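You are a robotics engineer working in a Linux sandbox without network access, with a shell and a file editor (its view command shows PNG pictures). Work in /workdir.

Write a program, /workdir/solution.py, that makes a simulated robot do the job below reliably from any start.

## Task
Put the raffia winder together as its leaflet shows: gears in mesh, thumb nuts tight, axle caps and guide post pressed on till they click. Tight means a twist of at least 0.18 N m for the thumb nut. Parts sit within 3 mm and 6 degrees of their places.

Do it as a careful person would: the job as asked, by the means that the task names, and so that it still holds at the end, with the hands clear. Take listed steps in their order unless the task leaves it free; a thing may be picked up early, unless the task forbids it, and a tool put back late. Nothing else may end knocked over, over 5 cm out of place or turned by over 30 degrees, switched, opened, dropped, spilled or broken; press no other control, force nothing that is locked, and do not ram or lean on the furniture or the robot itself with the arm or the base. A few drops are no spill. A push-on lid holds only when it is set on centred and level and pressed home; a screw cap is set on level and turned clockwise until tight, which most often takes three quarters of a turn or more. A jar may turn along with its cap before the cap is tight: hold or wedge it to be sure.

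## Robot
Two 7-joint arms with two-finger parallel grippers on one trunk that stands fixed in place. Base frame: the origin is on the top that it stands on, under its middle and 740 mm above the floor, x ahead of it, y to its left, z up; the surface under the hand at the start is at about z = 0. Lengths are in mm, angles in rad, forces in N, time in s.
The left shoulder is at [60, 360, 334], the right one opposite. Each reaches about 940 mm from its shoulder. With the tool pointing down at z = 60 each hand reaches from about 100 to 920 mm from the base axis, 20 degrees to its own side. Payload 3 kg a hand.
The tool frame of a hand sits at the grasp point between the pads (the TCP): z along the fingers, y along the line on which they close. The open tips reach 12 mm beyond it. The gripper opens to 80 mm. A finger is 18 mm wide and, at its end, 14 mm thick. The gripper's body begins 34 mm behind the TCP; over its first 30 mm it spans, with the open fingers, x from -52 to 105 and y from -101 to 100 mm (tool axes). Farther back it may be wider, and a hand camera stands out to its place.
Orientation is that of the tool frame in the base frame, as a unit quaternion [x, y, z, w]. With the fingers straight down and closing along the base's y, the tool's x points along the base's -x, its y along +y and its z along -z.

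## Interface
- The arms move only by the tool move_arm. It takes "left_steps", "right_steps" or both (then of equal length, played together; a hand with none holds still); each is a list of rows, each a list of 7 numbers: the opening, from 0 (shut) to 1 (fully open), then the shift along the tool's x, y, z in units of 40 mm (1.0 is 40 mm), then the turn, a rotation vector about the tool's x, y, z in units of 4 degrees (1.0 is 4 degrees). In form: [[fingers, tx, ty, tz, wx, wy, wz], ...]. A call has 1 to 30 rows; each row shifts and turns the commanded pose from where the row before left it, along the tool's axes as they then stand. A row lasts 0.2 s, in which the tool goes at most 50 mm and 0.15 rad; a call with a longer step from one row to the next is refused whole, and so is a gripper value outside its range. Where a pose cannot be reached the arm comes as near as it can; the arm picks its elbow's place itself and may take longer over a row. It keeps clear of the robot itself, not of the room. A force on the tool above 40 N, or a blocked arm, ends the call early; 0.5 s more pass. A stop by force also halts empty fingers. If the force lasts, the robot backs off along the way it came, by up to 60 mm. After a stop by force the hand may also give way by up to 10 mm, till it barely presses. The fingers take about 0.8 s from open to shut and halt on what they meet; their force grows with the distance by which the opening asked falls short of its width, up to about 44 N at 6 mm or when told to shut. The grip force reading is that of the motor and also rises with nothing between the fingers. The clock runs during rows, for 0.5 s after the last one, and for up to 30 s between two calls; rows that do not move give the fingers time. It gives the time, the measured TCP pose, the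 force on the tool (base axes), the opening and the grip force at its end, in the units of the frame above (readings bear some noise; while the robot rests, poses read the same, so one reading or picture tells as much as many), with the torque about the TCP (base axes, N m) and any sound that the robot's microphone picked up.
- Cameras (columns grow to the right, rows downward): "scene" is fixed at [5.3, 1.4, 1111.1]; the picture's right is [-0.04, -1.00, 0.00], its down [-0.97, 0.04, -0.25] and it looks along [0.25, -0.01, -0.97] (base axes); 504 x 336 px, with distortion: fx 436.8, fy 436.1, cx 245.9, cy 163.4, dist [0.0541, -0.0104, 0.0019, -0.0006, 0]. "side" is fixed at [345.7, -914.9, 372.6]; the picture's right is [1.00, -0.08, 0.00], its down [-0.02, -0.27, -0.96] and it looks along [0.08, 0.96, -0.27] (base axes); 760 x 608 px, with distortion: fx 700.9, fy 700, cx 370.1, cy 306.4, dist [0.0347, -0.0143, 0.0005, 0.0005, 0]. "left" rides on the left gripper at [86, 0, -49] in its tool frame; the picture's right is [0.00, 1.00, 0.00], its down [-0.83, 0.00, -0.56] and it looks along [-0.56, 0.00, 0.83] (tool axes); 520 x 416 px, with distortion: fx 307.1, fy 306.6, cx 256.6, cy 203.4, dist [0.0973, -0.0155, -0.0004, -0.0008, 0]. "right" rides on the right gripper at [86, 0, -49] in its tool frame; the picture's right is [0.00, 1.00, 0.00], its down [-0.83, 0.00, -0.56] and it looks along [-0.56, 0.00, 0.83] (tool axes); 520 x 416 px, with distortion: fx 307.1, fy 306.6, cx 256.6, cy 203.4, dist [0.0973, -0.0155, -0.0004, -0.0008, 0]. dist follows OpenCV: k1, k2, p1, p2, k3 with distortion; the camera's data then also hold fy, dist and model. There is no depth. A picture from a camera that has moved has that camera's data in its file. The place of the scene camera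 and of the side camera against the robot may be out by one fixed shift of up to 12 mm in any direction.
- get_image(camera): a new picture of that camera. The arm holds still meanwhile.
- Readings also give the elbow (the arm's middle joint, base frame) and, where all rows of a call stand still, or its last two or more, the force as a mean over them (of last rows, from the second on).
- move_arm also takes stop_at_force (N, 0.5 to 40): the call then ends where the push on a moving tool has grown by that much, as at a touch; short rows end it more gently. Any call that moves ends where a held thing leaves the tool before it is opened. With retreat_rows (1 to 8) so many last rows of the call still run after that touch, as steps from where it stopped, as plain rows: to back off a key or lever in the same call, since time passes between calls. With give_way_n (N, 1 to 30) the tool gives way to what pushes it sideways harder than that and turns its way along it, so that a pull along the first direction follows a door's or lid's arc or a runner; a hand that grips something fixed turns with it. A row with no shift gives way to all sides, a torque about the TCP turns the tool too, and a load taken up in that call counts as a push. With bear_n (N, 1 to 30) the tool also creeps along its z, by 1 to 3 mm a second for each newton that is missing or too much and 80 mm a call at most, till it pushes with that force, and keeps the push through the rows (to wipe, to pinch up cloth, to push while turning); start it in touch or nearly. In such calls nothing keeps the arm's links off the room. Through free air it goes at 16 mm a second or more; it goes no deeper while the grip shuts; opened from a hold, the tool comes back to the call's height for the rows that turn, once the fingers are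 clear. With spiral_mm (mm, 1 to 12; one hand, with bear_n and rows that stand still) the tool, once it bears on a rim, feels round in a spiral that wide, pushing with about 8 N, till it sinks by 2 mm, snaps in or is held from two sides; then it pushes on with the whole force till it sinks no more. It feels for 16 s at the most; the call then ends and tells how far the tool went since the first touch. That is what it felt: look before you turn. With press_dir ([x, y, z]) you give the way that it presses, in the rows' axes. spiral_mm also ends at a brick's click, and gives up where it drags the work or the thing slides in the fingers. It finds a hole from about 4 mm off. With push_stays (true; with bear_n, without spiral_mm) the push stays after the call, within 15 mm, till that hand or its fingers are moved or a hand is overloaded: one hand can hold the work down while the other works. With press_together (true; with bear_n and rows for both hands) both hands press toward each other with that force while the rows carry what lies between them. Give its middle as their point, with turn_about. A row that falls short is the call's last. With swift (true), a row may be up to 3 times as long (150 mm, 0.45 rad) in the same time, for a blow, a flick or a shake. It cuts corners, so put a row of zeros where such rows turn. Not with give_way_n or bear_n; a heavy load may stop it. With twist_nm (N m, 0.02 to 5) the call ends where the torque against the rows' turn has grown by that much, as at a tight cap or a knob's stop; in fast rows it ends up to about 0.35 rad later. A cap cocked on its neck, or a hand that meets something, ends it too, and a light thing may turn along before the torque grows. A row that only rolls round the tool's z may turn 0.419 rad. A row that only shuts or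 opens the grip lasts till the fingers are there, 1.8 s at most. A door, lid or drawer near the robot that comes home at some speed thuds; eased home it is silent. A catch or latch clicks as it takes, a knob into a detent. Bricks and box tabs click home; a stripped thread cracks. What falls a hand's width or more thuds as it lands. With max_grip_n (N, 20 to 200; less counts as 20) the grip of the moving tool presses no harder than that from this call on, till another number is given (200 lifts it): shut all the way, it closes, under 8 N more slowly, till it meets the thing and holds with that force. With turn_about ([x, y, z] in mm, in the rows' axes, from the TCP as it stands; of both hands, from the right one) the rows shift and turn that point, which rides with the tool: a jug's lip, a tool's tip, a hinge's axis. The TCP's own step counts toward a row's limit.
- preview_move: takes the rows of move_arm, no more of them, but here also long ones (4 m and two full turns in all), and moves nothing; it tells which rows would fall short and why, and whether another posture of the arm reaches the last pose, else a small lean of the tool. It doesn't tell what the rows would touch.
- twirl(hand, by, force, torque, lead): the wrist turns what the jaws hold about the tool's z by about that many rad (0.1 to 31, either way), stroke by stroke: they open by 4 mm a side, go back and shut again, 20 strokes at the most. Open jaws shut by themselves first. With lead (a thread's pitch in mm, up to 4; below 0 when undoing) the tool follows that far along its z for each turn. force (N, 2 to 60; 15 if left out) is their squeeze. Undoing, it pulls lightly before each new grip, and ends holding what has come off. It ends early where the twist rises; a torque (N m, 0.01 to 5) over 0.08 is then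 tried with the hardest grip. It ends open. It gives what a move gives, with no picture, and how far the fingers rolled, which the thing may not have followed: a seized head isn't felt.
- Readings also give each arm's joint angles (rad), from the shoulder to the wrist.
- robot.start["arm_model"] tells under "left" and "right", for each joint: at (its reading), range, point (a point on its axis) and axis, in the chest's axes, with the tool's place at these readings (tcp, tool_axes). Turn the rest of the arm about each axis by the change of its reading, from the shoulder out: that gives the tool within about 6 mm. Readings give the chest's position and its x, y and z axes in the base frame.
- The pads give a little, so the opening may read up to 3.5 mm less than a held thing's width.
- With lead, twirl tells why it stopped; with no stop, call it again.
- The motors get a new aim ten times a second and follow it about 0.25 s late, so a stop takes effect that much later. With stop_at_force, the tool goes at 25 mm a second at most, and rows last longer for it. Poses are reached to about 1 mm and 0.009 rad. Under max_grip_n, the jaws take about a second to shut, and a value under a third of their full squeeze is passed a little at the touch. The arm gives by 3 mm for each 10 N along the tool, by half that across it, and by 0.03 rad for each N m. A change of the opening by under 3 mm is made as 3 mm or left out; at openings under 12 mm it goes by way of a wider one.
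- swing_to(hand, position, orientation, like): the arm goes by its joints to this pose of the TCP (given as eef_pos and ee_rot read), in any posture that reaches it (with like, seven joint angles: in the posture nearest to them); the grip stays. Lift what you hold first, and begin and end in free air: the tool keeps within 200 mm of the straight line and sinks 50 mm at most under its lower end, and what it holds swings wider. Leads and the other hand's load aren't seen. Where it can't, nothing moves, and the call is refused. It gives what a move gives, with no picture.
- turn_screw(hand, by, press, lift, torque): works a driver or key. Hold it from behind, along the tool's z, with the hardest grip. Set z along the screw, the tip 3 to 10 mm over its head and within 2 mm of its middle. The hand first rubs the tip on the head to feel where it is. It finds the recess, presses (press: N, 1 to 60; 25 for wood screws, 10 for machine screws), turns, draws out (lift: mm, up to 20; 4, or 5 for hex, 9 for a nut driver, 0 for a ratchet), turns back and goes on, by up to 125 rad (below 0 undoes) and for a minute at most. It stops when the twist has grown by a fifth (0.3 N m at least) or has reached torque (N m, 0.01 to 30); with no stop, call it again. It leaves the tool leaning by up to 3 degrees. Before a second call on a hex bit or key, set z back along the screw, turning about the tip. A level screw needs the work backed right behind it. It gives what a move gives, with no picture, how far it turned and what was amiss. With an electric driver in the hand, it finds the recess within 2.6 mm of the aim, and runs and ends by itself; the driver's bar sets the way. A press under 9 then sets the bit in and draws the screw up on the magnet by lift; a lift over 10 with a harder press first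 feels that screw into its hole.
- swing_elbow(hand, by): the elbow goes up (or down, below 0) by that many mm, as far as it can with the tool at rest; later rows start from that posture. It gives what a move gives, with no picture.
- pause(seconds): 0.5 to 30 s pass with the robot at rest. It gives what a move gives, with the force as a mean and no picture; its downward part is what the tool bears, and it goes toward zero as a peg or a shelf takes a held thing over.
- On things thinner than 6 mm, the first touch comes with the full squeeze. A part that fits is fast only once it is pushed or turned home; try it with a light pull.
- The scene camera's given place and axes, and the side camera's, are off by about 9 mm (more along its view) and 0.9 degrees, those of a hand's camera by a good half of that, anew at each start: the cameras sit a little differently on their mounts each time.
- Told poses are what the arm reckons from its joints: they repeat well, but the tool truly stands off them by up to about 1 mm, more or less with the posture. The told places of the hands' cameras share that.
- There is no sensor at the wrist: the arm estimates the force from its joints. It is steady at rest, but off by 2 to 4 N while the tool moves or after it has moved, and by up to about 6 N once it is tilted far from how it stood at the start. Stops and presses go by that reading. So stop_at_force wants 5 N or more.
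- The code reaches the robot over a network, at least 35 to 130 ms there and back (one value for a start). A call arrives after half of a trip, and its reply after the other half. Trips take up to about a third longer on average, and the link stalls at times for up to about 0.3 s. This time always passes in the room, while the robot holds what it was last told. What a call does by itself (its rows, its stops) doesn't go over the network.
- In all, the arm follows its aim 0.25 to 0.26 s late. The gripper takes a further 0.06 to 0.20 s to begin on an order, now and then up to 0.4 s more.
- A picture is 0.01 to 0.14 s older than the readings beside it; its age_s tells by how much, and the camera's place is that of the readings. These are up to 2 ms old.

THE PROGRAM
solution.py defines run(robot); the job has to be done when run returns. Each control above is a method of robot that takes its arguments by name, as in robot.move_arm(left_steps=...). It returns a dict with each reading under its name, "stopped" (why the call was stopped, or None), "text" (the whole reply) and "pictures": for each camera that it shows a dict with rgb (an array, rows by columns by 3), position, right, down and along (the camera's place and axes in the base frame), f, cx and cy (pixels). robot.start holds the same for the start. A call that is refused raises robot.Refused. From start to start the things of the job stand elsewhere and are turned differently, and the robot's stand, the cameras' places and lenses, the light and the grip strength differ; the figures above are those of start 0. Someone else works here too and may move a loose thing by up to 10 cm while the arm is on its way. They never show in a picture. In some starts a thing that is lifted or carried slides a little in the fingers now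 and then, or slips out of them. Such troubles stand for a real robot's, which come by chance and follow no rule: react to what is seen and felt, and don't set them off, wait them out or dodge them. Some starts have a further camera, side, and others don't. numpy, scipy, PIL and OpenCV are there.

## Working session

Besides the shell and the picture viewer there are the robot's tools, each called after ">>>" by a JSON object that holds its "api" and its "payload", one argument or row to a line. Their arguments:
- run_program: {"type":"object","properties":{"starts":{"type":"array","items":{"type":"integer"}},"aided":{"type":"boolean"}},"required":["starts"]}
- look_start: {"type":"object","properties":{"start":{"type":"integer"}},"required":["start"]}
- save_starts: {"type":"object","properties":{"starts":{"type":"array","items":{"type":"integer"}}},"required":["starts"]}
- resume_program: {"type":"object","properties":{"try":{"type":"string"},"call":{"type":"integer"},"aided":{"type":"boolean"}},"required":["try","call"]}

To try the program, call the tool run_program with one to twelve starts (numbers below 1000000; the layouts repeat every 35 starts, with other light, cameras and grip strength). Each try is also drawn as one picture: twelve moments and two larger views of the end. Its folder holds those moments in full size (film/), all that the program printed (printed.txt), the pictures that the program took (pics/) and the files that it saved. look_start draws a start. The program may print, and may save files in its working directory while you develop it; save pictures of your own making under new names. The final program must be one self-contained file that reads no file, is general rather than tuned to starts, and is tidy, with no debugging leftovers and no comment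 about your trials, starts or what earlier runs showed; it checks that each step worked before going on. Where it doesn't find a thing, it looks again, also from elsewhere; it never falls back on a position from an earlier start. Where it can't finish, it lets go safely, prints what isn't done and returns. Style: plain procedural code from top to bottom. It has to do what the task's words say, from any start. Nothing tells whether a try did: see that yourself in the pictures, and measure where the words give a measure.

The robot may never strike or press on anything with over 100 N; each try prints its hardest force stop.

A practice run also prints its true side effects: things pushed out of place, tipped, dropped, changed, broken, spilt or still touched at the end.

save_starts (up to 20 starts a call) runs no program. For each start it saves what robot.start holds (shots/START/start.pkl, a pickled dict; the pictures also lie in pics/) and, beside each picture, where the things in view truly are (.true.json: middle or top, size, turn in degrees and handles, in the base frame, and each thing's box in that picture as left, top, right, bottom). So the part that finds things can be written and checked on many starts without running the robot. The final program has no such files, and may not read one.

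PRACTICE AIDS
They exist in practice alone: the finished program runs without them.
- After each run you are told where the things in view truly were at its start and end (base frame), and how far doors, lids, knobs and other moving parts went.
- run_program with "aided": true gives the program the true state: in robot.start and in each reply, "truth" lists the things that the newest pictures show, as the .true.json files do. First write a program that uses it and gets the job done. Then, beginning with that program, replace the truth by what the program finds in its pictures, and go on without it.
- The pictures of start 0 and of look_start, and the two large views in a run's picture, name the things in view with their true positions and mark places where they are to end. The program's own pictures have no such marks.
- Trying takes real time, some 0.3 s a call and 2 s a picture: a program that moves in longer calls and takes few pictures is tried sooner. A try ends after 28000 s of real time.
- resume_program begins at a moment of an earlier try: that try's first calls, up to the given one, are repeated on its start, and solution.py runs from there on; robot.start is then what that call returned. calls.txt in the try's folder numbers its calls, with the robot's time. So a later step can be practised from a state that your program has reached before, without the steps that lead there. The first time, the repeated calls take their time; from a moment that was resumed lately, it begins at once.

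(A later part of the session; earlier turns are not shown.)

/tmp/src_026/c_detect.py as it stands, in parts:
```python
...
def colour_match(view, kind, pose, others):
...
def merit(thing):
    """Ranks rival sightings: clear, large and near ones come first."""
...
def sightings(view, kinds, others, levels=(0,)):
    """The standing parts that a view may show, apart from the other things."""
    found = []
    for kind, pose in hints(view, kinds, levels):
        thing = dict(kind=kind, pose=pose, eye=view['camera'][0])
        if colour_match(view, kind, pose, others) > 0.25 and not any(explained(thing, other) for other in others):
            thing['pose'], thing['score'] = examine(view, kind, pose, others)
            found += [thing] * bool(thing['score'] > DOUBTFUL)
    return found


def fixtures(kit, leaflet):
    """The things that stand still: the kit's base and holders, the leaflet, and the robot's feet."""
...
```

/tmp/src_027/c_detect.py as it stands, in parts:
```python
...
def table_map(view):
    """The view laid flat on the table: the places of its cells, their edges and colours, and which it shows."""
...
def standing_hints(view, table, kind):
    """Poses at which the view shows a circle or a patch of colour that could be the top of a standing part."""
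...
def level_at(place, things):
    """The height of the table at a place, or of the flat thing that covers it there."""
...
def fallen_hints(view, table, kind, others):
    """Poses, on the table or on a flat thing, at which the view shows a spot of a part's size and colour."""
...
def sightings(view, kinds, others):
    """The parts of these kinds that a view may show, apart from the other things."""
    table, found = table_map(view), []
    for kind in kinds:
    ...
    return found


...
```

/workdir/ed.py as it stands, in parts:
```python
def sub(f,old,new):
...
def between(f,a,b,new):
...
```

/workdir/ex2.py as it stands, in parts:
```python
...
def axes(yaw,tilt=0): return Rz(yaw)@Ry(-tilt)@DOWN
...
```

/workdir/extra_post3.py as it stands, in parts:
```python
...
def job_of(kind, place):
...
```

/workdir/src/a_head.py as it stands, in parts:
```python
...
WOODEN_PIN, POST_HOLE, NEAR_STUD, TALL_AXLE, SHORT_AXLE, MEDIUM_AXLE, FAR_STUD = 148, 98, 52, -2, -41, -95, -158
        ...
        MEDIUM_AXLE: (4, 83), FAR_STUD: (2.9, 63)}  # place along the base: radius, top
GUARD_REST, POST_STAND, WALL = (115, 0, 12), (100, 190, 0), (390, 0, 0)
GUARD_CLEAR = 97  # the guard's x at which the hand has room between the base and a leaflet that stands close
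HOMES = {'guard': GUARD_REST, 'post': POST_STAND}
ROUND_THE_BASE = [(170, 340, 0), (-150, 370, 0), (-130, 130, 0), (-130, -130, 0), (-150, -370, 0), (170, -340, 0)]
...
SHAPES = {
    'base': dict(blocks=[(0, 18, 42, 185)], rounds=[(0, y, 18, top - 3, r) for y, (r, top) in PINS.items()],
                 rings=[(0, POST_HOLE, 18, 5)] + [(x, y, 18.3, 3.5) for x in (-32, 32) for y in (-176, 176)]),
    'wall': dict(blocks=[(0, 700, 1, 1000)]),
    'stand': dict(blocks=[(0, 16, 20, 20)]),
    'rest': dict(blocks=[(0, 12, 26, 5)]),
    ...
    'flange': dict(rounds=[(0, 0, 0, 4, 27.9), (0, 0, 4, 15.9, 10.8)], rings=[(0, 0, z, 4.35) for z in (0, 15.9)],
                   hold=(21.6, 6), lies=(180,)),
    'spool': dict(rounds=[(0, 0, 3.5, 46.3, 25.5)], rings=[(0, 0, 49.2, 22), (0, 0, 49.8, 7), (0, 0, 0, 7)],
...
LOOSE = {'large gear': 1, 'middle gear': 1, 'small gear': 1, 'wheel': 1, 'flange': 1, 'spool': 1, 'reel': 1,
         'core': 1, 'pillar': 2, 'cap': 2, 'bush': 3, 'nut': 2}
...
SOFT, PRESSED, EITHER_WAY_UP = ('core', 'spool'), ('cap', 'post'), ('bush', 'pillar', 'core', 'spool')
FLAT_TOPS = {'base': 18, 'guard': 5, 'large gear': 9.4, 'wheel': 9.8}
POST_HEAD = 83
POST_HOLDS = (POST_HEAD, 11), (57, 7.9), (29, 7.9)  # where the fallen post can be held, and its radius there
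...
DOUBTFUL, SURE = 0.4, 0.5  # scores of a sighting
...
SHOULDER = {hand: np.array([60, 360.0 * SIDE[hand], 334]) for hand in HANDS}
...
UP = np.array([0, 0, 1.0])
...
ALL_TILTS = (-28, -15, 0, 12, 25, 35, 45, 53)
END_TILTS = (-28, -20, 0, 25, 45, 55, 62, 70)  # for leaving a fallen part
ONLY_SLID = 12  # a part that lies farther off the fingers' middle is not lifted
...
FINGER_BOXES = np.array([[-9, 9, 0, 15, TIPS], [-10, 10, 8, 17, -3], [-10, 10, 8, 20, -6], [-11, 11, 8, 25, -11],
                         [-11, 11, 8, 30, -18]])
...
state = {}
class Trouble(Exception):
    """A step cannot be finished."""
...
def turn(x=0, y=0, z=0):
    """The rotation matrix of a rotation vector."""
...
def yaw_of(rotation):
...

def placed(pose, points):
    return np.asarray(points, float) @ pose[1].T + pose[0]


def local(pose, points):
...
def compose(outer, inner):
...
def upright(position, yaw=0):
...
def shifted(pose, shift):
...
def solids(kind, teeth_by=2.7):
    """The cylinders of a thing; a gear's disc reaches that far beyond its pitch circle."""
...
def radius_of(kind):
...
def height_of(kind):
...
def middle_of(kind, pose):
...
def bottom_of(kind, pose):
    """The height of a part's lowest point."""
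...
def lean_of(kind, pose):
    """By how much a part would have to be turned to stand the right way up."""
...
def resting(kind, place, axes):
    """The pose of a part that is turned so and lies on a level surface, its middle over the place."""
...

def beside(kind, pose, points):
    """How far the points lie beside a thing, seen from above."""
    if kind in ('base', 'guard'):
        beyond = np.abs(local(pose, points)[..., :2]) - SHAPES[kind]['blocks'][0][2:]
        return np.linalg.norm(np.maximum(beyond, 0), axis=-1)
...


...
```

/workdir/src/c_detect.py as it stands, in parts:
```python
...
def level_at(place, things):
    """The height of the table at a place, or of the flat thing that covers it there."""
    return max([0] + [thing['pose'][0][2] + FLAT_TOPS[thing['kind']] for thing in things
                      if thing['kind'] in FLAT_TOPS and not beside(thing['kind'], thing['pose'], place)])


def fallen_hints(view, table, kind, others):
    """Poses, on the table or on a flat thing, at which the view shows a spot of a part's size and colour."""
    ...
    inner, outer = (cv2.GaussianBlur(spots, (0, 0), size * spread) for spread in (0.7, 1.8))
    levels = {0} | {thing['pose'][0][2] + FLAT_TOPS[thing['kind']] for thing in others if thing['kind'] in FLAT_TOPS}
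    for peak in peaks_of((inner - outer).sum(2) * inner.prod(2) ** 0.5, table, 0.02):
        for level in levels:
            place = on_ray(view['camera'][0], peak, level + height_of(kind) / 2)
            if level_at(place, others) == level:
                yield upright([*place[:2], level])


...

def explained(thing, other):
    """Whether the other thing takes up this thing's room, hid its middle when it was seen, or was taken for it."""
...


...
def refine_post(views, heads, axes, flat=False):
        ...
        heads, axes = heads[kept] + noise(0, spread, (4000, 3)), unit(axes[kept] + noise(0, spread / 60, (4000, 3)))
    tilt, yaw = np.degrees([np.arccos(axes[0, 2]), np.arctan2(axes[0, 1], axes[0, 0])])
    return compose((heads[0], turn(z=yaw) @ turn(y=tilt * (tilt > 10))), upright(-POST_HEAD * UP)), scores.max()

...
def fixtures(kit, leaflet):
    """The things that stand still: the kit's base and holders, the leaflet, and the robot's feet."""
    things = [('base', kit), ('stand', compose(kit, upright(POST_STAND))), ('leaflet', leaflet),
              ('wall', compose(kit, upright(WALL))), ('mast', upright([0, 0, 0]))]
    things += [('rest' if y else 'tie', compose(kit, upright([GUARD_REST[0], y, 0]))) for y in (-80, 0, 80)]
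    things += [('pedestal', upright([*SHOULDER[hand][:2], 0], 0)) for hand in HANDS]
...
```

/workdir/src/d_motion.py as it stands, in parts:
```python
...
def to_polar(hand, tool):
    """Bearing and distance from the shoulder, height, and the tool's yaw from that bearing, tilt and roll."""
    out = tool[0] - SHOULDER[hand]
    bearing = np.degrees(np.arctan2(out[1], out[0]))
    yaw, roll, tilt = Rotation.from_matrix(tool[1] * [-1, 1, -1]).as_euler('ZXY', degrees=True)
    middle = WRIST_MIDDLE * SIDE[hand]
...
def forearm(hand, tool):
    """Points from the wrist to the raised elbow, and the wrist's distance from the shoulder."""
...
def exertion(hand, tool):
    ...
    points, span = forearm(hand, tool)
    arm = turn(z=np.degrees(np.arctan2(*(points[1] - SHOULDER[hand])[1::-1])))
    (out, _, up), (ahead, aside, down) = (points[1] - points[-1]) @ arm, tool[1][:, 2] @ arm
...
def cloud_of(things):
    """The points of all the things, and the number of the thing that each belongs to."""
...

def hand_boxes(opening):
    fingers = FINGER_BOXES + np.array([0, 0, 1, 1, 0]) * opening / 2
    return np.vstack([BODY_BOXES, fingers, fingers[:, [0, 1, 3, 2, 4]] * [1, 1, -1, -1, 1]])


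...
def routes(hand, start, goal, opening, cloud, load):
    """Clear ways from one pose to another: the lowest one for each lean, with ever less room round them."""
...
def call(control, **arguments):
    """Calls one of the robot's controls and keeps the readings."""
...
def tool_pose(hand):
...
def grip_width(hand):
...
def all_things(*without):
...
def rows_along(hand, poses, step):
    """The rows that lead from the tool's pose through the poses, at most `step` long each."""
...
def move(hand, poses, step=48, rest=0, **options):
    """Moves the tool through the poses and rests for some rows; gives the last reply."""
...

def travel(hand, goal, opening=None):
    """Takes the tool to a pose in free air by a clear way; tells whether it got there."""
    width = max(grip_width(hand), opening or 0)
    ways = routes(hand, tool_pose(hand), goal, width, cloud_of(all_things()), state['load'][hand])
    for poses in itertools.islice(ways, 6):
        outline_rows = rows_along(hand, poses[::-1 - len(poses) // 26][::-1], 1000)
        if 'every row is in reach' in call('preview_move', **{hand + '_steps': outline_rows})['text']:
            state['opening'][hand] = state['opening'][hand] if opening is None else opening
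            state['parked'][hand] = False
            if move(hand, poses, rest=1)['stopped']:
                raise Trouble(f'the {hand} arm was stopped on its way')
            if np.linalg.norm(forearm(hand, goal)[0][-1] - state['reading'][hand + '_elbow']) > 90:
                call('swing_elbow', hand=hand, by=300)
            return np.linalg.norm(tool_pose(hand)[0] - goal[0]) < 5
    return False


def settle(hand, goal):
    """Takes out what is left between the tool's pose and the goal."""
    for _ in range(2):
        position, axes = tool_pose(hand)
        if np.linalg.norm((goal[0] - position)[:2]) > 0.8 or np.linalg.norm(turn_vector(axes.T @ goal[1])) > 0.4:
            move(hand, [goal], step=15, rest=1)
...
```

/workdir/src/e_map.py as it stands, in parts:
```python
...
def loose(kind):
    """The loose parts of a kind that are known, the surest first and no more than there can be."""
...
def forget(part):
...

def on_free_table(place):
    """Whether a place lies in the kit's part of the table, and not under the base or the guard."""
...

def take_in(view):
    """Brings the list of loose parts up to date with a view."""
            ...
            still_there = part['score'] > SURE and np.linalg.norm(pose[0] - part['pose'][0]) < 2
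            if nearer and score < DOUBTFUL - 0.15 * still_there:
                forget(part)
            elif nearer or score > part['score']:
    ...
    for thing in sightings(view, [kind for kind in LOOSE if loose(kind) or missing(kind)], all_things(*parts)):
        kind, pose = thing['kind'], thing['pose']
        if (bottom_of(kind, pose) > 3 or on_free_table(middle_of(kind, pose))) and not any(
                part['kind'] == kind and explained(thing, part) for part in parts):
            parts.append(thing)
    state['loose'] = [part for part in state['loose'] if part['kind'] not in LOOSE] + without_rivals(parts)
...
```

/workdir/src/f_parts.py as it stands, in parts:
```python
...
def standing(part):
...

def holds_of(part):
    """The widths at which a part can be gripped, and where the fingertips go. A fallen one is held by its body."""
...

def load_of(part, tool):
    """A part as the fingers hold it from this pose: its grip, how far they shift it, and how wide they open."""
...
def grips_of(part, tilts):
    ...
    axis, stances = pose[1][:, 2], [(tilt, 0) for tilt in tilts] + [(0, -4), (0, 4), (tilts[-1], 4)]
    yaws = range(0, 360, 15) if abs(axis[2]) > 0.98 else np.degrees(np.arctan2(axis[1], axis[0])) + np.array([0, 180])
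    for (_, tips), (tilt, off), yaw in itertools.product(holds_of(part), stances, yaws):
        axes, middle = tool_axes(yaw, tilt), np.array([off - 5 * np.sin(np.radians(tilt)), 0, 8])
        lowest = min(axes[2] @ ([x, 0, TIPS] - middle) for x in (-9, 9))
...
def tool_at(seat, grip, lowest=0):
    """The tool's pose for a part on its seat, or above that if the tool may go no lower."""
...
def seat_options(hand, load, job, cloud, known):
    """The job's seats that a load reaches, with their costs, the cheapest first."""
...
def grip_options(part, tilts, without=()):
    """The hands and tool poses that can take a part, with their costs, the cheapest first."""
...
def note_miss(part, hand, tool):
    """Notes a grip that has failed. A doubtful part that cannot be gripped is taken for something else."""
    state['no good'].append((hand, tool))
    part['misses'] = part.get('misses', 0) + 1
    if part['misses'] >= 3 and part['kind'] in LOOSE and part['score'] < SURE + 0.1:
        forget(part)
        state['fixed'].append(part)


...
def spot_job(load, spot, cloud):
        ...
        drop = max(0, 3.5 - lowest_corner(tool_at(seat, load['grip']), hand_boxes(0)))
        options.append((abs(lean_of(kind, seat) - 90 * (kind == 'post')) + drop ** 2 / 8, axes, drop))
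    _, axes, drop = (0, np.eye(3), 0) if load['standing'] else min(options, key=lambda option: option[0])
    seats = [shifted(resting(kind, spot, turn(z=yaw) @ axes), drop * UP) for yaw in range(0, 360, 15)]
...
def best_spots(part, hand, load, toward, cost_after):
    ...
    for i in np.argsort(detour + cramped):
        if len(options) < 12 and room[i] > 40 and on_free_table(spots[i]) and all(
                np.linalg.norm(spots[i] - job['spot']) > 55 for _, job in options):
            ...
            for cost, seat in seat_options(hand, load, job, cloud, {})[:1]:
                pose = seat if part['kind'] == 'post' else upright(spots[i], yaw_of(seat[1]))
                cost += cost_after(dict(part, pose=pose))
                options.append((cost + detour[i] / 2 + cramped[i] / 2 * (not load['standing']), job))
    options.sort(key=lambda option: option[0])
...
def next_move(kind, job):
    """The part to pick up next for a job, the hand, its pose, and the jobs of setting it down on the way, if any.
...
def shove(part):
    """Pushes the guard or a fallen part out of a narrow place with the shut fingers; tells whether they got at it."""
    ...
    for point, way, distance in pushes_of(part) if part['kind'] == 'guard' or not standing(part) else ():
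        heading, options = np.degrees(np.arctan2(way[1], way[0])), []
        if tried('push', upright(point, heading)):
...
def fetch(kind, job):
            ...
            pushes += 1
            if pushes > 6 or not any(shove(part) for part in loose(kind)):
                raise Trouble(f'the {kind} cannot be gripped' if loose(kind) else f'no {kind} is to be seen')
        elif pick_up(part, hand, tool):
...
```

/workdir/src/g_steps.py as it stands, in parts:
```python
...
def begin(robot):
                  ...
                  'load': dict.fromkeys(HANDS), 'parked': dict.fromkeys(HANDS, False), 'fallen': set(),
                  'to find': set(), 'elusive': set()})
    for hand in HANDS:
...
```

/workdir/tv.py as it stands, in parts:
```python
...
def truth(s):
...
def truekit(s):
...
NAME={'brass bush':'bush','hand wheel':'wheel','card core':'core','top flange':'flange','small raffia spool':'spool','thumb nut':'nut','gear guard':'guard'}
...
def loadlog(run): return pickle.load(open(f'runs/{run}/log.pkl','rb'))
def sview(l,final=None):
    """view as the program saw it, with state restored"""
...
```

View /workdir/v/a.png

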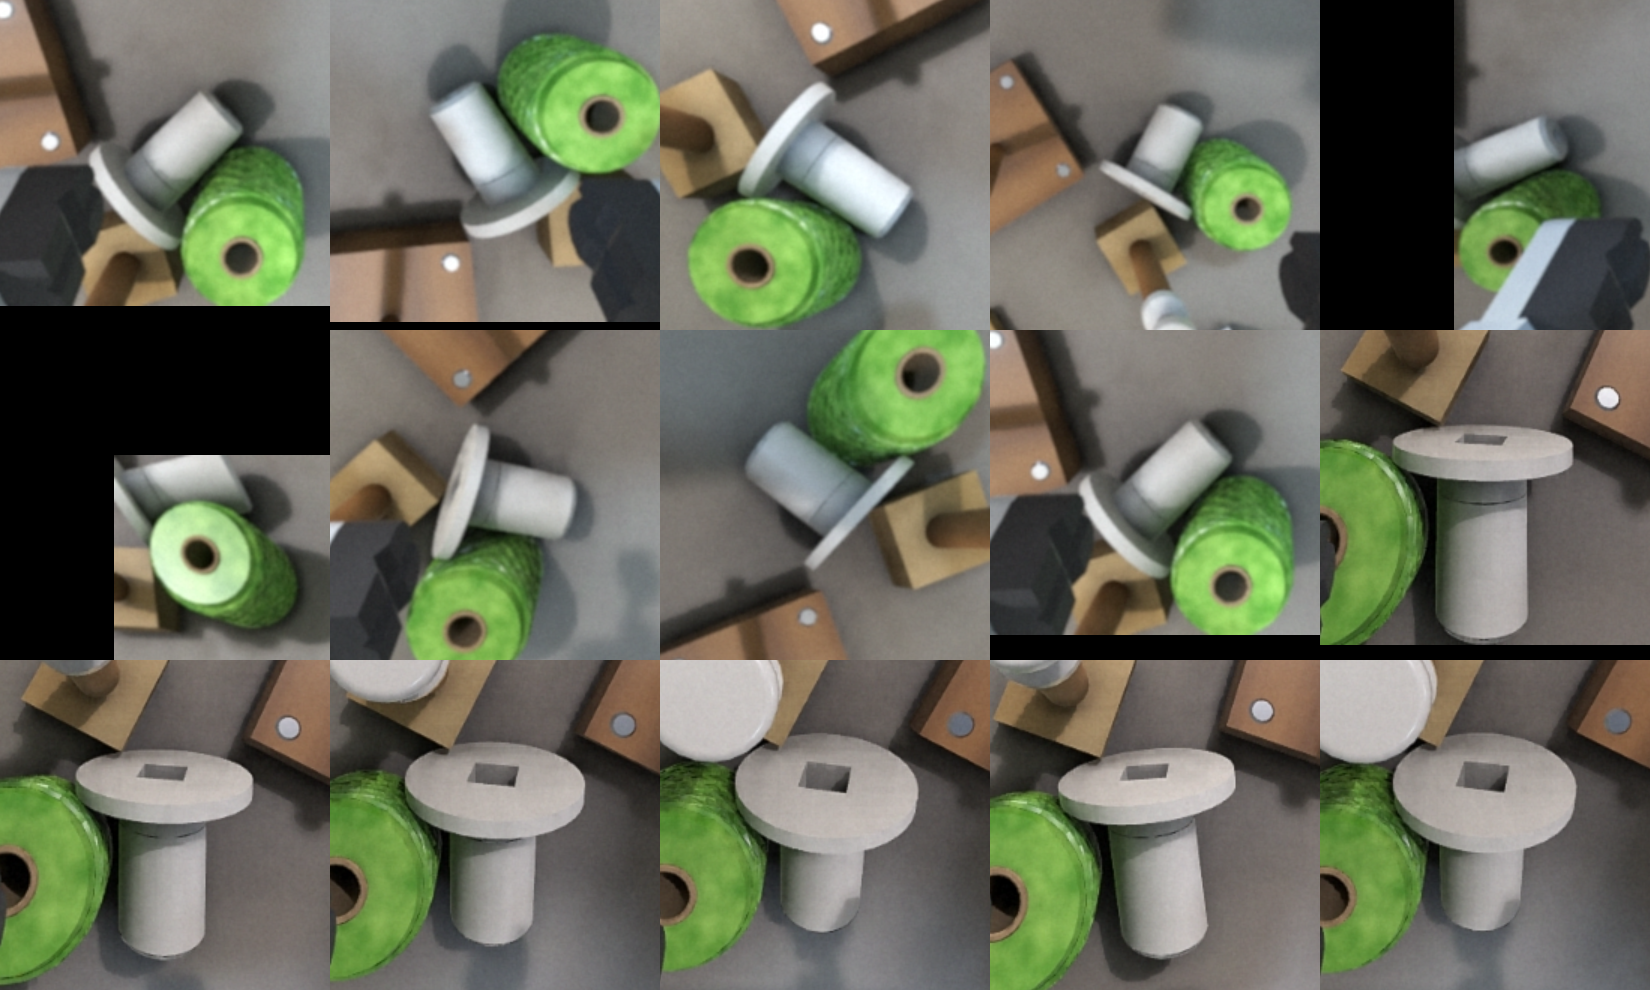

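```bash
cd /workdir; cat ed.py; cat > /tmp/e.py <<'E'
from ed import *
A,C,D,E,F='src/a_head.py','src/c_detect.py','src/d_motion.py','src/e_map.py','src/f_parts.py'
G='src/g_steps.py'
# shapes
sub(A,"GUARD_REST, POST_STAND, WALL = (115, 0, 12), (100, 190, 0), (390, 0, 0)\n",
 "GUARD_REST, POST_STAND, WALL = (115, 0, 12), (100, 190, 0), (390, 0, 0)\nTABLE = 400, 590  # half depth and half width of the kit's part of the table\n")
sub(A,"    'stand': dict(","    'border': dict(blocks=[(0, 40, TABLE[0], 20)]),\n    'stand': dict(")
sub(A,"hold=(21.6, 6), lies=(180,))","hold=(21.6, 6), lies=(90, 180))")
sub(A,"FLAT_TOPS = {","""# The greatest lean from which a part that is let go falls back on its foot.
STEADY = {'large gear': 70, 'middle gear': 75, 'small gear': 45, 'wheel': 70, 'flange': 77, 'spool': 36, 'reel': 50,
          'core': 32, 'pillar': 28, 'cap': 40, 'bush': 55, 'nut': 60, 'guard': 10, 'post': 0}
SLABS = ('base', 'guard', 'stand', 'rest', 'tie')
FLAT_TOPS = {""")
sub(A,"END_TILTS = (-28, -20, 0, 25, 45, 55, 62, 70)","END_TILTS = (0, -20, -28, 25, 45, 55, 62, 70, 78)")
sub(A,"    if kind in ('base', 'guard'):\n        beyond","    if kind in SLABS:\n        beyond")
sub(A,"def placed(pose, points):","""def heading_of(way):
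    return np.degrees(np.arctan2(way[1], way[0]))


def placed(pose, points):""")
sub(A,"def beside(kind, pose, points):",'''def at_rest(kind, pose):
    """The pose in which a part comes to rest once it is let go just over the table."""
    lean, place = lean_of(kind, pose), middle_of(kind, pose) * [1, 1, 0]
    if lean < STEADY[kind]:
        return upright(place, yaw_of(pose[1]))
    tilt = min(np.abs(SHAPES[kind]['lies']), key=lambda tilt: abs(tilt - lean))
    return resting(kind, place, turn(z=heading_of(pose[1][:, 2])) @ turn(y=tilt))


def beside(kind, pose, points):''')
# detection
sub(C,"""    levels = {0} | {thing['pose'][0][2] + FLAT_TOPS[thing['kind']] for thing in others if thing['kind'] in FLAT_TOPS}
""","""    flat = [thing for thing in state['fixed'] + state['fitted'] + state['loose']
            if thing['kind'] in FLAT_TOPS and thing['kind'] != kind]
    levels = {0} | {thing['pose'][0][2] + FLAT_TOPS[thing['kind']] for thing in flat}
""")
sub(C,"if level_at(place, others) == level:","if level_at(place, flat) == level:")
sub(C,"def fallen_hints(view, table, kind, others):","def fallen_hints(view, table, kind):")
sub(C,"fallen_hints(view, table, kind, others)","fallen_hints(view, table, kind)")
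sub(C,"""    return max([0] + [thing['pose'][0][2] + FLAT_TOPS[thing['kind']] for thing in things
                      if thing['kind'] in FLAT_TOPS and not beside(thing['kind'], thing['pose'], place)])
""","""    return max([0] + [thing['pose'][0][2] + FLAT_TOPS[thing['kind']] for thing in things
                      if not beside(thing['kind'], thing['pose'], place)])
""")
sub(C,"def explained(thing, other):",'''def room_of(thing):
    """The radius of the circle that a part fills, seen from above."""
    kind, level = thing['kind'], abs(thing['pose'][1][2, 2]) > 0.98
    return radius_of(kind) if level else min(height_of(kind) / 2, *(solid[4] for solid in solids(kind)))


def explained(thing, other):''')
sub(C,"""    if other['kind'] in LOOSE and beside(other['kind'], other['pose'], middle)[0] < radius_of(kind) - 7 \\
            and abs(bottom_of(other['kind'], other['pose']) - bottom_of(kind, pose)) < 8:
        return True
""","""    if other['kind'] in LOOSE and abs(bottom_of(other['kind'], other['pose']) - bottom_of(kind, pose)) < 8:
        apart = np.linalg.norm((middle_of(other['kind'], other['pose']) - middle[0])[:2])
        if apart < room_of(thing) + room_of(other) - 7:
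            return True
""")
sub(C,"""    tilt, yaw = np.degrees([np.arccos(axes[0, 2]), np.arctan2(axes[0, 1], axes[0, 0])])
""","""    tilt, yaw = np.degrees(np.arccos(axes[0, 2])), heading_of(axes[0])
""")
sub(C,"""              ('wall', compose(kit, upright(WALL))), ('mast', upright([0, 0, 0]))]
""","""              ('wall', compose(kit, upright(WALL))), ('border', compose(kit, upright([0, TABLE[1] + 60, 0]))),
              ('mast', upright([0, 0, 0]))]
""")
sub(C,'''the kit's base and holders, the leaflet, and the robot's feet."""''','''the kit's base and holders, the leaflet, the surroundings, the robot's feet."""''')
# motion
sub(D,"    bearing = np.degrees(np.arctan2(out[1], out[0]))\n","    bearing = heading_of(out)\n")
sub(D,"turn(z=np.degrees(np.arctan2(*(points[1] - SHOULDER[hand])[1::-1])))","turn(z=heading_of(points[1] - SHOULDER[hand]))")
sub(D,"""def hand_boxes(opening):
    fingers = FINGER_BOXES + np.array([0, 0, 1, 1, 0]) * opening / 2
""",'''def hand_boxes(opening):
    """The room that the hand takes up at an opening, or while it goes from one opening to another."""
    fingers = FINGER_BOXES + np.array([0, 0, np.min(opening), np.max(opening), 0]) / 2
''')
between(D,"def travel(hand","def settle(",'''def travel(hand, goal, opening=None):
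    """Takes the tool to a pose in free air by a clear way, or after a touch by a higher one; tells if it got there."""
    openings = grip_width(hand), grip_width(hand) if opening is None else opening
    ways = routes(hand, tool_pose(hand), goal, openings, cloud_of(all_things()), state['load'][hand])
    for poses in itertools.islice(ways, 6):
        outline_rows = rows_along(hand, poses[::-1 - len(poses) // 26][::-1], 1000)
        if 'every row is in reach' in call('preview_move', **{hand + '_steps': outline_rows})['text']:
            state['opening'][hand] = state['opening'][hand] if opening is None else opening
            state['parked'][hand] = False
            if move(hand, poses, rest=1)['stopped']:
                state['touches'] += 1
                if state['touches'] > 2:
                    raise Trouble(f'the {hand} arm keeps being stopped on its way')
                move(hand, [shifted(tool_pose(hand), 60 * UP)], step=5, stop_at_force=15)
                return travel(hand, goal, opening)
            if np.linalg.norm(forearm(hand, goal)[0][-1] - state['reading'][hand + '_elbow']) > 90:
                call('swing_elbow', hand=hand, by=300)
            return np.linalg.norm(tool_pose(hand)[0] - goal[0]) < 5
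    return False


''')
sub(G,"'to find': set(), 'elusive': set()})","'to find': set(), 'elusive': set(), 'touches': 0})")
# map
between(E,"def on_free_table(","def take_in(",'''def on_free_table(place, margin=0):
    """Whether a place lies so far inside the kit's part of the table, and clear of the base, guard and holders."""
    slabs = [thing for thing in all_things() if thing['kind'] in SLABS]
    return (np.abs(local(state['kit']['right'], place)[:2]) + margin < TABLE).all() and all(
        beside(thing['kind'], thing['pose'], place) > 2 for thing in slabs)


''')
sub(E,"def on_free_table(",'''def dismiss(part):
    """Takes a doubtful part that cannot be gripped for something else; tells whether it was doubtful."""
    doubtful = part['kind'] in LOOSE and part['score'] < SURE + 0.1
    if doubtful:
        forget(part)
        state['fixed'].append(part)
    return doubtful


def on_free_table(''')
# parts
between(F,"def holds_of(","def load_of(",'''def holds_of(part, lengthwise=False):
    """The widths at which a part can be gripped, and where the fingertips go.

    A fallen one is held across its body, or else by its two ends.
    """
    kind, pose = part['kind'], part['pose']
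    if standing(part):
        return [(SHAPES[kind]['hold'][0], pose[0] + SHAPES[kind]['hold'][1] * UP)]
    _, _, bottom, top, radius = solids(kind)[0]
    places = POST_HOLDS if kind == 'post' else [((bottom + top) / 2, radius)]
    if lengthwise:
        places = [(height_of(kind) / 2, height_of(kind) / 2 + abs(lean_of(kind, pose) - 90) / 10)]
    holds, lowest = [], max(bottom_of(kind, pose), 0) + 1.7
    for along, half in places:
        middle = placed(pose, [0, 0, along])
        holds.append((2 * half, middle - UP * min(8, middle[2] - lowest)))
    return holds


def hold_at(part, tool):
    holds = holds_of(part, abs(tool[1][:, 1] @ part['pose'][1][:, 2]) > 0.7)
    return min(holds, key=lambda hold: np.linalg.norm((hold[1] - tool[0])[:2]))


''')
sub(F,"""    yaws = range(0, 360, 15) if abs(axis[2]) > 0.98 else np.degrees(np.arctan2(axis[1], axis[0])) + np.array([0, 180])
    for (_, tips), (tilt, off), yaw in itertools.product(holds_of(part), stances, yaws):
""","""    yaws = range(0, 360, 15) if abs(axis[2]) > 0.98 else heading_of(axis) + np.array([0, 180])
    holds = list(itertools.product(holds_of(part), yaws))
    if abs(axis[2]) < 0.4 and kind not in ('post', 'wheel'):
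        holds += itertools.product(holds_of(part, lengthwise=True), yaws + 90)
    for ((_, tips), yaw), (tilt, off) in itertools.product(holds, stances):
""")
sub(F,'''    """Notes a grip that has failed. A doubtful part that cannot be gripped is taken for something else."""
''','')
sub(F,"""    if part['misses'] >= 3 and part['kind'] in LOOSE and part['score'] < SURE + 0.1:
        forget(part)
        state['fixed'].append(part)
""","""    if part['misses'] >= 3:
        dismiss(part)
""")
sub(F,"""        options.append((abs(lean_of(kind, seat) - 90 * (kind == 'post')) + drop ** 2 / 8, axes, drop))
""","""        lean = abs(lean_of(kind, seat) - 90 * (kind == 'post'))
        options.append((round(lean) + 60 * (lean > STEADY[kind]) + drop ** 2 / 8, axes, drop))
""")
sub(F,"room[i] > 40 and on_free_table(spots[i]) and","room[i] > 40 and on_free_table(spots[i], 110) and")
sub(F,"""                pose = seat if part['kind'] == 'post' else upright(spots[i], yaw_of(seat[1]))
                cost += cost_after(dict(part, pose=pose))
""","""                left = dict(part, pose=at_rest(part['kind'], seat))
                if standing(left) or part['kind'] == 'post':
                    cost += cost_after(left)
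                else:
                    cost += 10 + min([30] + [option[0] for option in grip_options(left, ALL_TILTS, [part])])
""")
sub(F,"heading, options = np.degrees(np.arctan2(way[1], way[0])), []","heading, options = heading_of(way), []")
sub(F,"""            if pushes > 6 or not any(shove(part) for part in loose(kind)):
""","""            if pushes > 6 or not any(shove(part) or dismiss(part) for part in loose(kind)):
""")
E
python /tmp/e.py; awk 'length>120{print FILENAME": "FNR}' src/*.py; grep -n "level_at\|arctan2" src/*.py
```

```text
def sub(f,old,new):
    s=open('/workdir/src/'+f).read(); assert old in s,(f,old); open('/workdir/src/'+f,'w').write(s.replace(old,new))
def between(f,a,b,new):
    s=open('/workdir/src/'+f).read(); i=s.index(a); j=s.index(b,i) if b else len(s); open('/workdir/src/'+f,'w').write(s[:i]+new+s[j:])
src/a_head.py:153:    return np.degrees(np.arctan2(rotation[1, 0] - rotation[0, 1], rotation[0, 0] + rotation[1, 1]))
src/a_head.py:304:    angles = np.arctan2(eye[1], eye[0]) + np.linspace(-0.9, 0.9, 9)
src/a_head.py:322:        for angle in np.arctan2(toward[1], toward[0]) + np.array([-spread, spread]):
src/c_detect.py:12:    off = np.abs(wrap(np.degrees(np.arctan2(tints[..., 1], tints[..., 0])) - hue))
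src/c_detect.py:56:    out, angle = np.hypot(dx, dy), np.arctan2(dx, dy)
src/c_detect.py:71:def level_at(place, things):
src/c_detect.py:87:            if level_at(place, others) == level:
src/c_detect.py:228:    tilt, yaw = np.degrees([np.arccos(axes[0, 2]), np.arctan2(axes[0, 1], axes[0, 0])])
src/d_motion.py:17:    bearing = np.degrees(np.arctan2(out[1], out[0]))
src/d_motion.py:41:    arm = turn(z=np.degrees(np.arctan2(*(points[1] - SHOULDER[hand])[1::-1])))
src/d_motion.py:43:    bend = np.arctan2(-down, ahead) - np.arctan2(-up, out) - 0.1
src/d_motion.py:44:    return np.array([span / SPANS[1], SPANS[0] / span, np.arctan2(abs(aside), np.sin(min(bend, 1.5))) / 1.15])
src/e_map.py:27:    return -400 < x < WALL[0] and abs(y) < 580 and not level_at(place, covers)
src/f_parts.py:60:    yaws = range(0, 360, 15) if abs(axis[2]) > 0.98 else np.degrees(np.arctan2(axis[1], axis[0])) + np.array([0, 180])
src/f_parts.py:362:        heading, options = np.degrees(np.arctan2(way[1], way[0])), []Traceback (most recent call last):
  File "/tmp/e.py", line 5, in <module>
    sub(A,"GUARD_REST, POST_STAND, WALL = (115, 0, 12), (100, 190, 0), (390, 0, 0)\n",
    ~~~^^^^^^^^^^^^^^^^^^^^^^^^^^^^^^^^^^^^^^^^^^^^^^^^^^^^^^^^^^^^^^^^^^^^^^^^^^^^^^^
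     "GUARD_REST, POST_STAND, WALL = (115, 0, 12), (100, 190, 0), (390, 0, 0)\nTABLE = 400, 590  # half depth and half width of the kit's part of the table\n")
     ^^^^^^^^^^^^^^^^^^^^^^^^^^^^^^^^^^^^^^^^^^^^^^^^^^^^^^^^^^^^^^^^^^^^^^^^^^^^^^^^^^^^^^^^^^^^^^^^^^^^^^^^^^^^^^^^^^^^^^^^^^^^^^^^^^^^^^^^^^^^^^^^^^^^^^^^^^
  File "/workdir/ed.py", line 2, in sub
    s=open('/workdir/src/'+f).read(); assert old in s,(f,old); open('/workdir/src/'+f,'w').write(s.replace(old,new))
      ~~~~^^^^^^^^^^^^^^^^^^^
FileNotFoundError: [Errno 2] No such file or directory: '/workdir/src/src/a_head.py'
```

```bash
cd /workdir; sed -i "s#'src/#'#g" /tmp/e.py; export OMP_NUM_THREADS=1 OPENBLAS_NUM_THREADS=1 PYTHONPATH=.:$PYTHONPATH; python /tmp/e.py; awk 'length>120{print FILENAME": "FNR}' src/*.py; cat > /tmp/a.py <<'E'
from tv import *
out=[]
for s in range(35):
    kit=truekit(s); F=fixtures(kit,kit)+[dict(kind='guard',pose=compose(kit,upright(GUARD_REST)))]
    for x in truth(s):
        if NAME.get(x['name'],x['name']) in LOOSE:
            out.append(min((round(float(beside(t['kind'],t['pose'],np.array(x['centre']))),1),t['kind'],x['name'],s) for t in F if t['kind'] in SLABS))
print(sorted(out)[:6])
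for r,k,ns in (('184','nut',(420,464)),('185','middle gear',(145,150)),('179','reel',(395,403))):
    L=loadlog('047_start'+r)
    for l in L:
        if ns[0]<=int(l['name'].split()[0])<=ns[1]:
            v=sview(l); t=time.process_time(); take_in(v)
            print(r,l['name'],[(p['kind'],p['pose'][0].round().tolist(),round(lean_of(p['kind'],p['pose'])),round(float(p['score']),2)) for p in state['loose'] if p['kind'] in (k,'spool','wheel')],round(time.process_time()-t,1))
E
python /tmp/a.py
```

```text
[(0.0, 'guard', 'brass bush', 28), (14.0, 'base', 'thumb nut', 23), (15.0, 'base', 'thumb nut', 5), (16.0, 'base', 'pillar', 25), (16.4, 'base', 'brass bush', 7), (17.0, 'base', 'pillar', 2)]
184 420 nut [('wheel', [485.0, -262.0, -0.0], 0, 0.85), ('spool', [532.0, 227.0, -0.0], 0, 0.73)] 10.3
184 423 nut [('wheel', [485.0, -262.0, -0.0], 0, 0.85), ('spool', [532.0, 227.0, -0.0], 0, 0.73)] 12.0
184 427 nut [('wheel', [485.0, -262.0, -0.0], 0, 0.85), ('spool', [532.0, 227.0, -0.0], 0, 0.73)] 11.6
184 441 nut [('wheel', [485.0, -262.0, -0.0], 0, 0.85), ('spool', [532.0, 227.0, -0.0], 0, 0.73)] 11.1
184 444 nut [('wheel', [485.0, -262.0, -0.0], 0, 0.85), ('spool', [532.0, 227.0, -0.0], 0, 0.73)] 10.9
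184 448 nut [('wheel', [485.0, -262.0, -0.0], 0, 0.85), ('spool', [532.0, 227.0, -0.0], 0, 0.73), ('nut', [559.0, -139.0, 13.0], 90, 0.42)] 10.1
184 451 nut [('wheel', [485.0, -262.0, -0.0], 0, 0.85), ('spool', [532.0, 227.0, -0.0], 0, 0.73), ('nut', [508.0, 27.0, 13.0], 90, 0.48)] 10.1
184 454 nut [('wheel', [485.0, -262.0, -0.0], 0, 0.85), ('spool', [532.0, 227.0, -0.0], 0, 0.73)] 10.5
184 461 nut [('wheel', [485.0, -262.0, -0.0], 0, 0.85), ('spool', [532.0, 227.0, -0.0], 0, 0.73)] 11.5
184 464 nut [('wheel', [485.0, -262.0, -0.0], 0, 0.85), ('spool', [532.0, 227.0, -0.0], 0, 0.73), ('nut', [487.0, -106.0, 13.0], 90, 0.56)] 12.6
185 147 middle gear [('wheel', [432.0, -312.0, -0.0], 0, 0.78), ('spool', [400.0, 257.0, -0.0], 0, 0.73)] 3.0
185 150 middle gear [('wheel', [432.0, -312.0, -0.0], 0, 0.78), ('spool', [400.0, 257.0, -0.0], 0, 0.73)] 3.1
179 396 reel [('spool', [474.0, 218.0, -0.0], 0, 0.76), ('reel', [448.0, 175.0, 28.0], 107, 0.62)] 7.4
179 399 reel [('spool', [475.0, 219.0, -0.0], 0, 0.76), ('reel', [448.0, 176.0, 28.0], 107, 0.52)] 6.1
179 402 reel [('spool', [475.0, 218.0, -0.0], 0, 0.76), ('reel', [452.0, 176.0, 28.0], 107, 0.43)] 6.7
```

```bash
cd /workdir; export OMP_NUM_THREADS=1 OPENBLAS_NUM_THREADS=1 PYTHONPATH=.:$PYTHONPATH; cat > /tmp/a.py <<'E'
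from tv import *
L=loadlog('047_start185'); l=L[31]; v=sview(l); k='middle gear'
parts=[p for p in state['loose'] if p['kind'] in LOOSE]; others=all_things(*parts)
table=table_map(v)
for pose in list(fallen_hints(v,table,k))+standing_hints(v,table,k):
    print(pose[0],colour_match(v,k,pose,others))
for t in sightings(v,[k],others): print(t['pose'][0],lean_of(k,t['pose']),t['score'],bottom_of(k,t['pose']),explained(t,loose('wheel')[0]),explained(loose('wheel')[0],t),merit(t),merit(loose('wheel')[0]))
E
python /tmp/a.py
```

```text
[ 433.45 -325.38    9.58] 0.99264586
[ 338.46 -183.14   18.  ] 0.0
[ 432.08 -327.31    0.  ] 1.0
[ 431.75 -328.91   17.17] 179.99999680547154 0.7736641843005798 0.36887304747481053 True True 1.0761330757886336 1.1640620240494388
[ 430.67 -327.88   26.39] 179.9999973001307 0.978421342059737 9.586348285333322 False True 1.2871142967663327 1.1640620240494388
```

```bash
cd /workdir; export OMP_NUM_THREADS=1 OPENBLAS_NUM_THREADS=1 PYTHONPATH=.:$PYTHONPATH; cat > /tmp/e.py <<'E'
from ed import *
C,E='c_detect.py','e_map.py'
sub(C,'''    """The parts of these kinds that a view may show, apart from the other things."""''','''    """The parts of these kinds that a view may show, apart from the other things, the surest first."""''')
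sub(C,"""            found += [thing] * bool(thing['score'] > DOUBTFUL)
    return found
""","""            found += [thing] * bool(thing['score'] > DOUBTFUL)
    return sorted(found, key=lambda thing: -thing['score'])
""")
sub(E,"def take_in(view):","""def can_lie(kind, pose):
    return bottom_of(kind, pose) > 3 or on_free_table(middle_of(kind, pose))


def take_in(view):""")
sub(E,"""            if nearer and score < DOUBTFUL - 0.15 * still_there:
""","""            if nearer and (score < DOUBTFUL - 0.15 * still_there or not still_there and not can_lie(part['kind'], pose)):
""".replace("if nearer and (score < DOUBTFUL - 0.15 * still_there or not still_there and not can_lie(part['kind'], pose)):","if nearer and score * (still_there or can_lie(part['kind'], pose)) < DOUBTFUL - 0.15 * still_there:"))
sub(E,"""        kind, pose = thing['kind'], thing['pose']
        if (bottom_of(kind, pose) > 3 or on_free_table(middle_of(kind, pose))) and not any(
                part['kind'] == kind and explained(thing, part) for part in parts):
""","""        if can_lie(thing['kind'], thing['pose']) and not any(
                part['kind'] == thing['kind'] and explained(thing, part) for part in parts):
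""")
E
python /tmp/e.py; awk 'length>120{print FILENAME": "FNR}' src/*.py; cat > /tmp/a.py <<'E'
from tv import *
for r,k,ns in (('184','nut',(451,464)),('185','middle gear',(145,150))):
    L=loadlog('047_start'+r)
    for l in L:
        if ns[0]<=int(l['name'].split()[0])<=ns[1]:
            v=sview(l); t=time.process_time(); take_in(v)
            print(r,l['name'],[(p['kind'],p['pose'][0].round().tolist(),round(lean_of(p['kind'],p['pose'])),round(float(p['score']),2)) for p in state['loose'] if p['kind'] in (k,'spool','wheel')],round(time.process_time()-t,1))
def plan(run,n,kind,place):
    L=loadlog('047_start'+run); l=[l for l in L if int(l['name'].split()[0])==n][0]; v=sview(l); take_in(v)
    state['fixed']=fixtures(state['kit']['right'],[f for f in state['fixed'] if f['kind']=='leaflet'][0]['pose'])
    t=time.process_time()
    part,hand,tool,aside=next_move(kind,job_of(kind,place))
    print(run,n,[(p['pose'][0].round(),round(lean_of(kind,p['pose']))) for p in loose(kind)],'->',part and part['kind'],hand,end=' ')
    if part:
        load=load_of(part,tool); print(to_polar(hand,tool),'w',round(load['width'],1),end=' ')
        for job in (aside or [])[:2]:
            c,seat=seat_options(hand,load,job,cloud_of(all_things(part)),{})[0]
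            print('| spot',job['spot'][:2],'lean',round(lean_of(part['kind'],seat)),'drop',round(bottom_of(part['kind'],seat),1),to_polar(hand,tool_at(seat,load['grip']))[[1,3,4]],end=' ')
    print(round(time.process_time()-t,1))
plan('177',451,'core',TALL_AXLE); plan('177',503,'core',TALL_AXLE); plan('181',123,'small gear',TALL_AXLE)
plan('190',134,'small gear',TALL_AXLE); plan('190',172,'small gear',TALL_AXLE); plan('187',538,'flange',TALL_AXLE); plan('179',712,'flange',TALL_AXLE)
plan('179',396,'reel',TALL_AXLE); plan('185',147,'middle gear',SHORT_AXLE)
E
python /tmp/a.py
```

```text
184 451 nut [('wheel', [485.0, -262.0, -0.0], 0, 0.85), ('spool', [532.0, 227.0, -0.0], 0, 0.73), ('nut', [508.0, 27.0, 13.0], 90, 0.48)] 11.0
184 454 nut [('wheel', [485.0, -262.0, -0.0], 0, 0.85), ('spool', [532.0, 227.0, -0.0], 0, 0.73)] 10.8
184 461 nut [('wheel', [485.0, -262.0, -0.0], 0, 0.85), ('spool', [532.0, 227.0, -0.0], 0, 0.73)] 10.9
184 464 nut [('wheel', [485.0, -262.0, -0.0], 0, 0.85), ('spool', [532.0, 227.0, -0.0], 0, 0.73)] 10.1
185 147 middle gear [('middle gear', [431.0, -328.0, 26.0], 180, 0.98), ('spool', [400.0, 257.0, -0.0], 0, 0.73)] 2.2
185 150 middle gear [('middle gear', [430.0, -328.0, 26.0], 180, 0.94), ('spool', [400.0, 257.0, -0.0], 0, 0.73)] 2.4
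177 451 [(array([ 52., -92.,  18.]), 90)] -> core left [ -88.86  435.64   24.   -134.04  -15.      0.  ] w 47.5 | spot [200. -60.] lean 90 drop 0.0 [443.52  11.54   0.  ] | spot [ 160. -100.] lean 90 drop 0.0 [471.56   2.73   0.  ] 6.2
177 503 [(array([ 57., -35.,  18.]), 90)] -> None None 0.1
181 123 [(array([ 14., 112.,  20.]), 109)] -> None None 0.1
190 134 [(array([ 544., -304.,   20.]), 109)] -> None None 0.2
190 172 [(array([403., 417.,  20.]), 109)] -> small gear left [  9.23 343.44  22.72  10.38   0.     0.  ] w 35.4 | spot [340. 340.] lean 39 drop 21.7 [293.58  18.22  70.  ] | spot [460. 340.] lean 39 drop 21.7 [413.44  17.29  70.  ] 15.2
187 538 [(array([147., 162.,  16.]), 180)] -> flange left [ -66.23  218.07   21.25 -158.77  -28.     -0.  ] w 55.8 | spot [200. 100.] lean 74 drop 19.0 [306.8  -27.15  78.  ] | spot [240. 140.] lean 74 drop 19.0 [292.03 -52.22  78.  ] 13.8
179 712 [(array([478.,  27.,  16.]), 180)] -> flange left [-38.43 534.1   20.11 -96.57 -15.     0.  ] w 55.8 | spot [480. 340.] lean 103 drop 0.0 [430.33  31.89  62.  ] | spot [240.  60.] lean 103 drop 0.0 [358.06 -44.62  62.  ] 13.6
179 396 [(array([448., 175.,  28.]), 107)] -> spool left [ -18.88  437.95   42.19 -101.12    0.      0.  ] w 51 | spot [500. 340.] lean 0 drop 0.0 [440.45   2.6   -0.  ] | spot [560. 320.] lean 0 drop 0.0 [501.6  -10.43  -0.  ] 6.9
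185 147 [(array([ 431., -328.,   26.]), 180)] -> middle gear right [  4.76 373.14  28.8  130.24 -28.    -0.  ] w 53.4 | spot [ 340. -500.] lean 74 drop 19.4 [323.67  11.18  78.  ] | spot [ 560. -500.] lean 74 drop 19.4 [522.25 -73.21  78.  ] 69.0
```

```bash
cd /workdir; cat extra_drop2.py; diff extra_drop.py extra_drop2.py; cat nm.py; cmp extra.py extra_drop2.py; EXTRA=1 python mk.py
```

```text
# DEV: lets parts go in mid-carry
DROPS = dict.fromkeys(('small gear', 'middle gear', 'large gear', 'wheel', 'reel', 'core', 'flange', 'spool'), 1)
_travel = travel
def travel(hand, goal, opening=None):
    load = state['load'][hand]
    key = load and (load['kind'], len(state['fitted']))
    if load and DROPS.get(load['kind']) and load['standing'] and key not in DEV.setdefault('dropped', []):
        DEV['dropped'].append(key)
        DROPS[load['kind']] -= 1
        rng = np.random.default_rng(int(abs(state['kit']['left'][0][0]) * 1000) + len(state['fitted']))
        cloud = cloud_of(all_things())
        poses = next(routes(hand, tool_pose(hand), goal, grip_width(hand), cloud, load), None)
        if poses:
            k = int(rng.uniform(0.1, 0.95) * len(poses))
            if k: move(hand, poses[:k])
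            here = tool_pose(hand); polar = to_polar(hand, here); tilt = 0
            for tilt in polar[4] + rng.uniform(-25, 35, 4) * rng.integers(2):
                pose = from_polar(hand, [*polar[:4], tilt, 0])
                if strain(hand, pose) < 5 and gaps(hand, pose, 60, cloud, 10, load).min() > 10:
                    move(hand, [pose]); break
            say('DROP', load['kind'], tool_pose(hand)[0], 'kit', local(state['kit'][hand], tool_pose(hand)[0]), round(tilt))
            set_opening(hand, min(load['width'] + 14, 80)); set_opening(hand, 0)
    return _travel(hand, goal, opening)
3c3
< DROPS = {'bush': 3, 'pillar': 2, 'nut': 2, 'cap': 2}
---
> DROPS = dict.fromkeys(('small gear', 'middle gear', 'large gear', 'wheel', 'reel', 'core', 'flange', 'spool'), 1)
15c15
<             k = int(rng.uniform(0, 0.8) * len(poses))
---
>             k = int(rng.uniform(0.1, 0.95) * len(poses))
18c18
<             for tilt in (rng.uniform(45, 70), 45, -35, 30):
---
>             for tilt in polar[4] + rng.uniform(-25, 35, 4) * rng.integers(2):
import sys,glob,re,collections
for d in sorted(sum((glob.glob(f'runs/{a}_start*') for a in sys.argv[1:]),[])):
    ev=[];step=''
    for l in open(d+'/dev.txt'):
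        m=re.match(r'\[(\d+)\] +(.*)',l); 
        if not m: continue
        n,t=m.groups()
        if t.startswith('====='): step=' '.join(t.split()[2:-2]); continue
        e=None
        if t.startswith('pick') and ' False' in t: e='pickF'
        elif t.startswith('lowered False'): e='lowF'
        elif t.startswith('confirm False'): e='confF'
        elif 'NONE' in t: e='overNONE'
        elif t.startswith('search') and step: e='search'
        elif t.startswith('shove'): e='shove'
        elif t.startswith('set down False'): e='downF'
        elif 'left the tool' in t: e='slip'
        elif t.startswith('caught True') or t.startswith('stuck True'): e=t.split()[0]
        elif 'leant' in t or 'blocked' in t or 'touch' in t.split('|')[-1] and 'first touch' not in t: e='LEAN'
        elif t.startswith('grip') and float(t.split()[1])<0.3: e='grip'+t.split()[1]
        elif t.startswith('PREVIEW'): e='prev'
        if e: ev.append((step,e,n))
    out=[];
    for s,g in __import__('itertools').groupby(ev,key=lambda x:x[0]):
        g=list(g); c=collections.Counter(x[1] for x in g); out.append(f'{s or "survey"}@{g[0][2]}:'+','.join(k+(f'x{v}' if v>1 else '') for k,v in c.items()))
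    print(d[5:],' | '.join(out))
```

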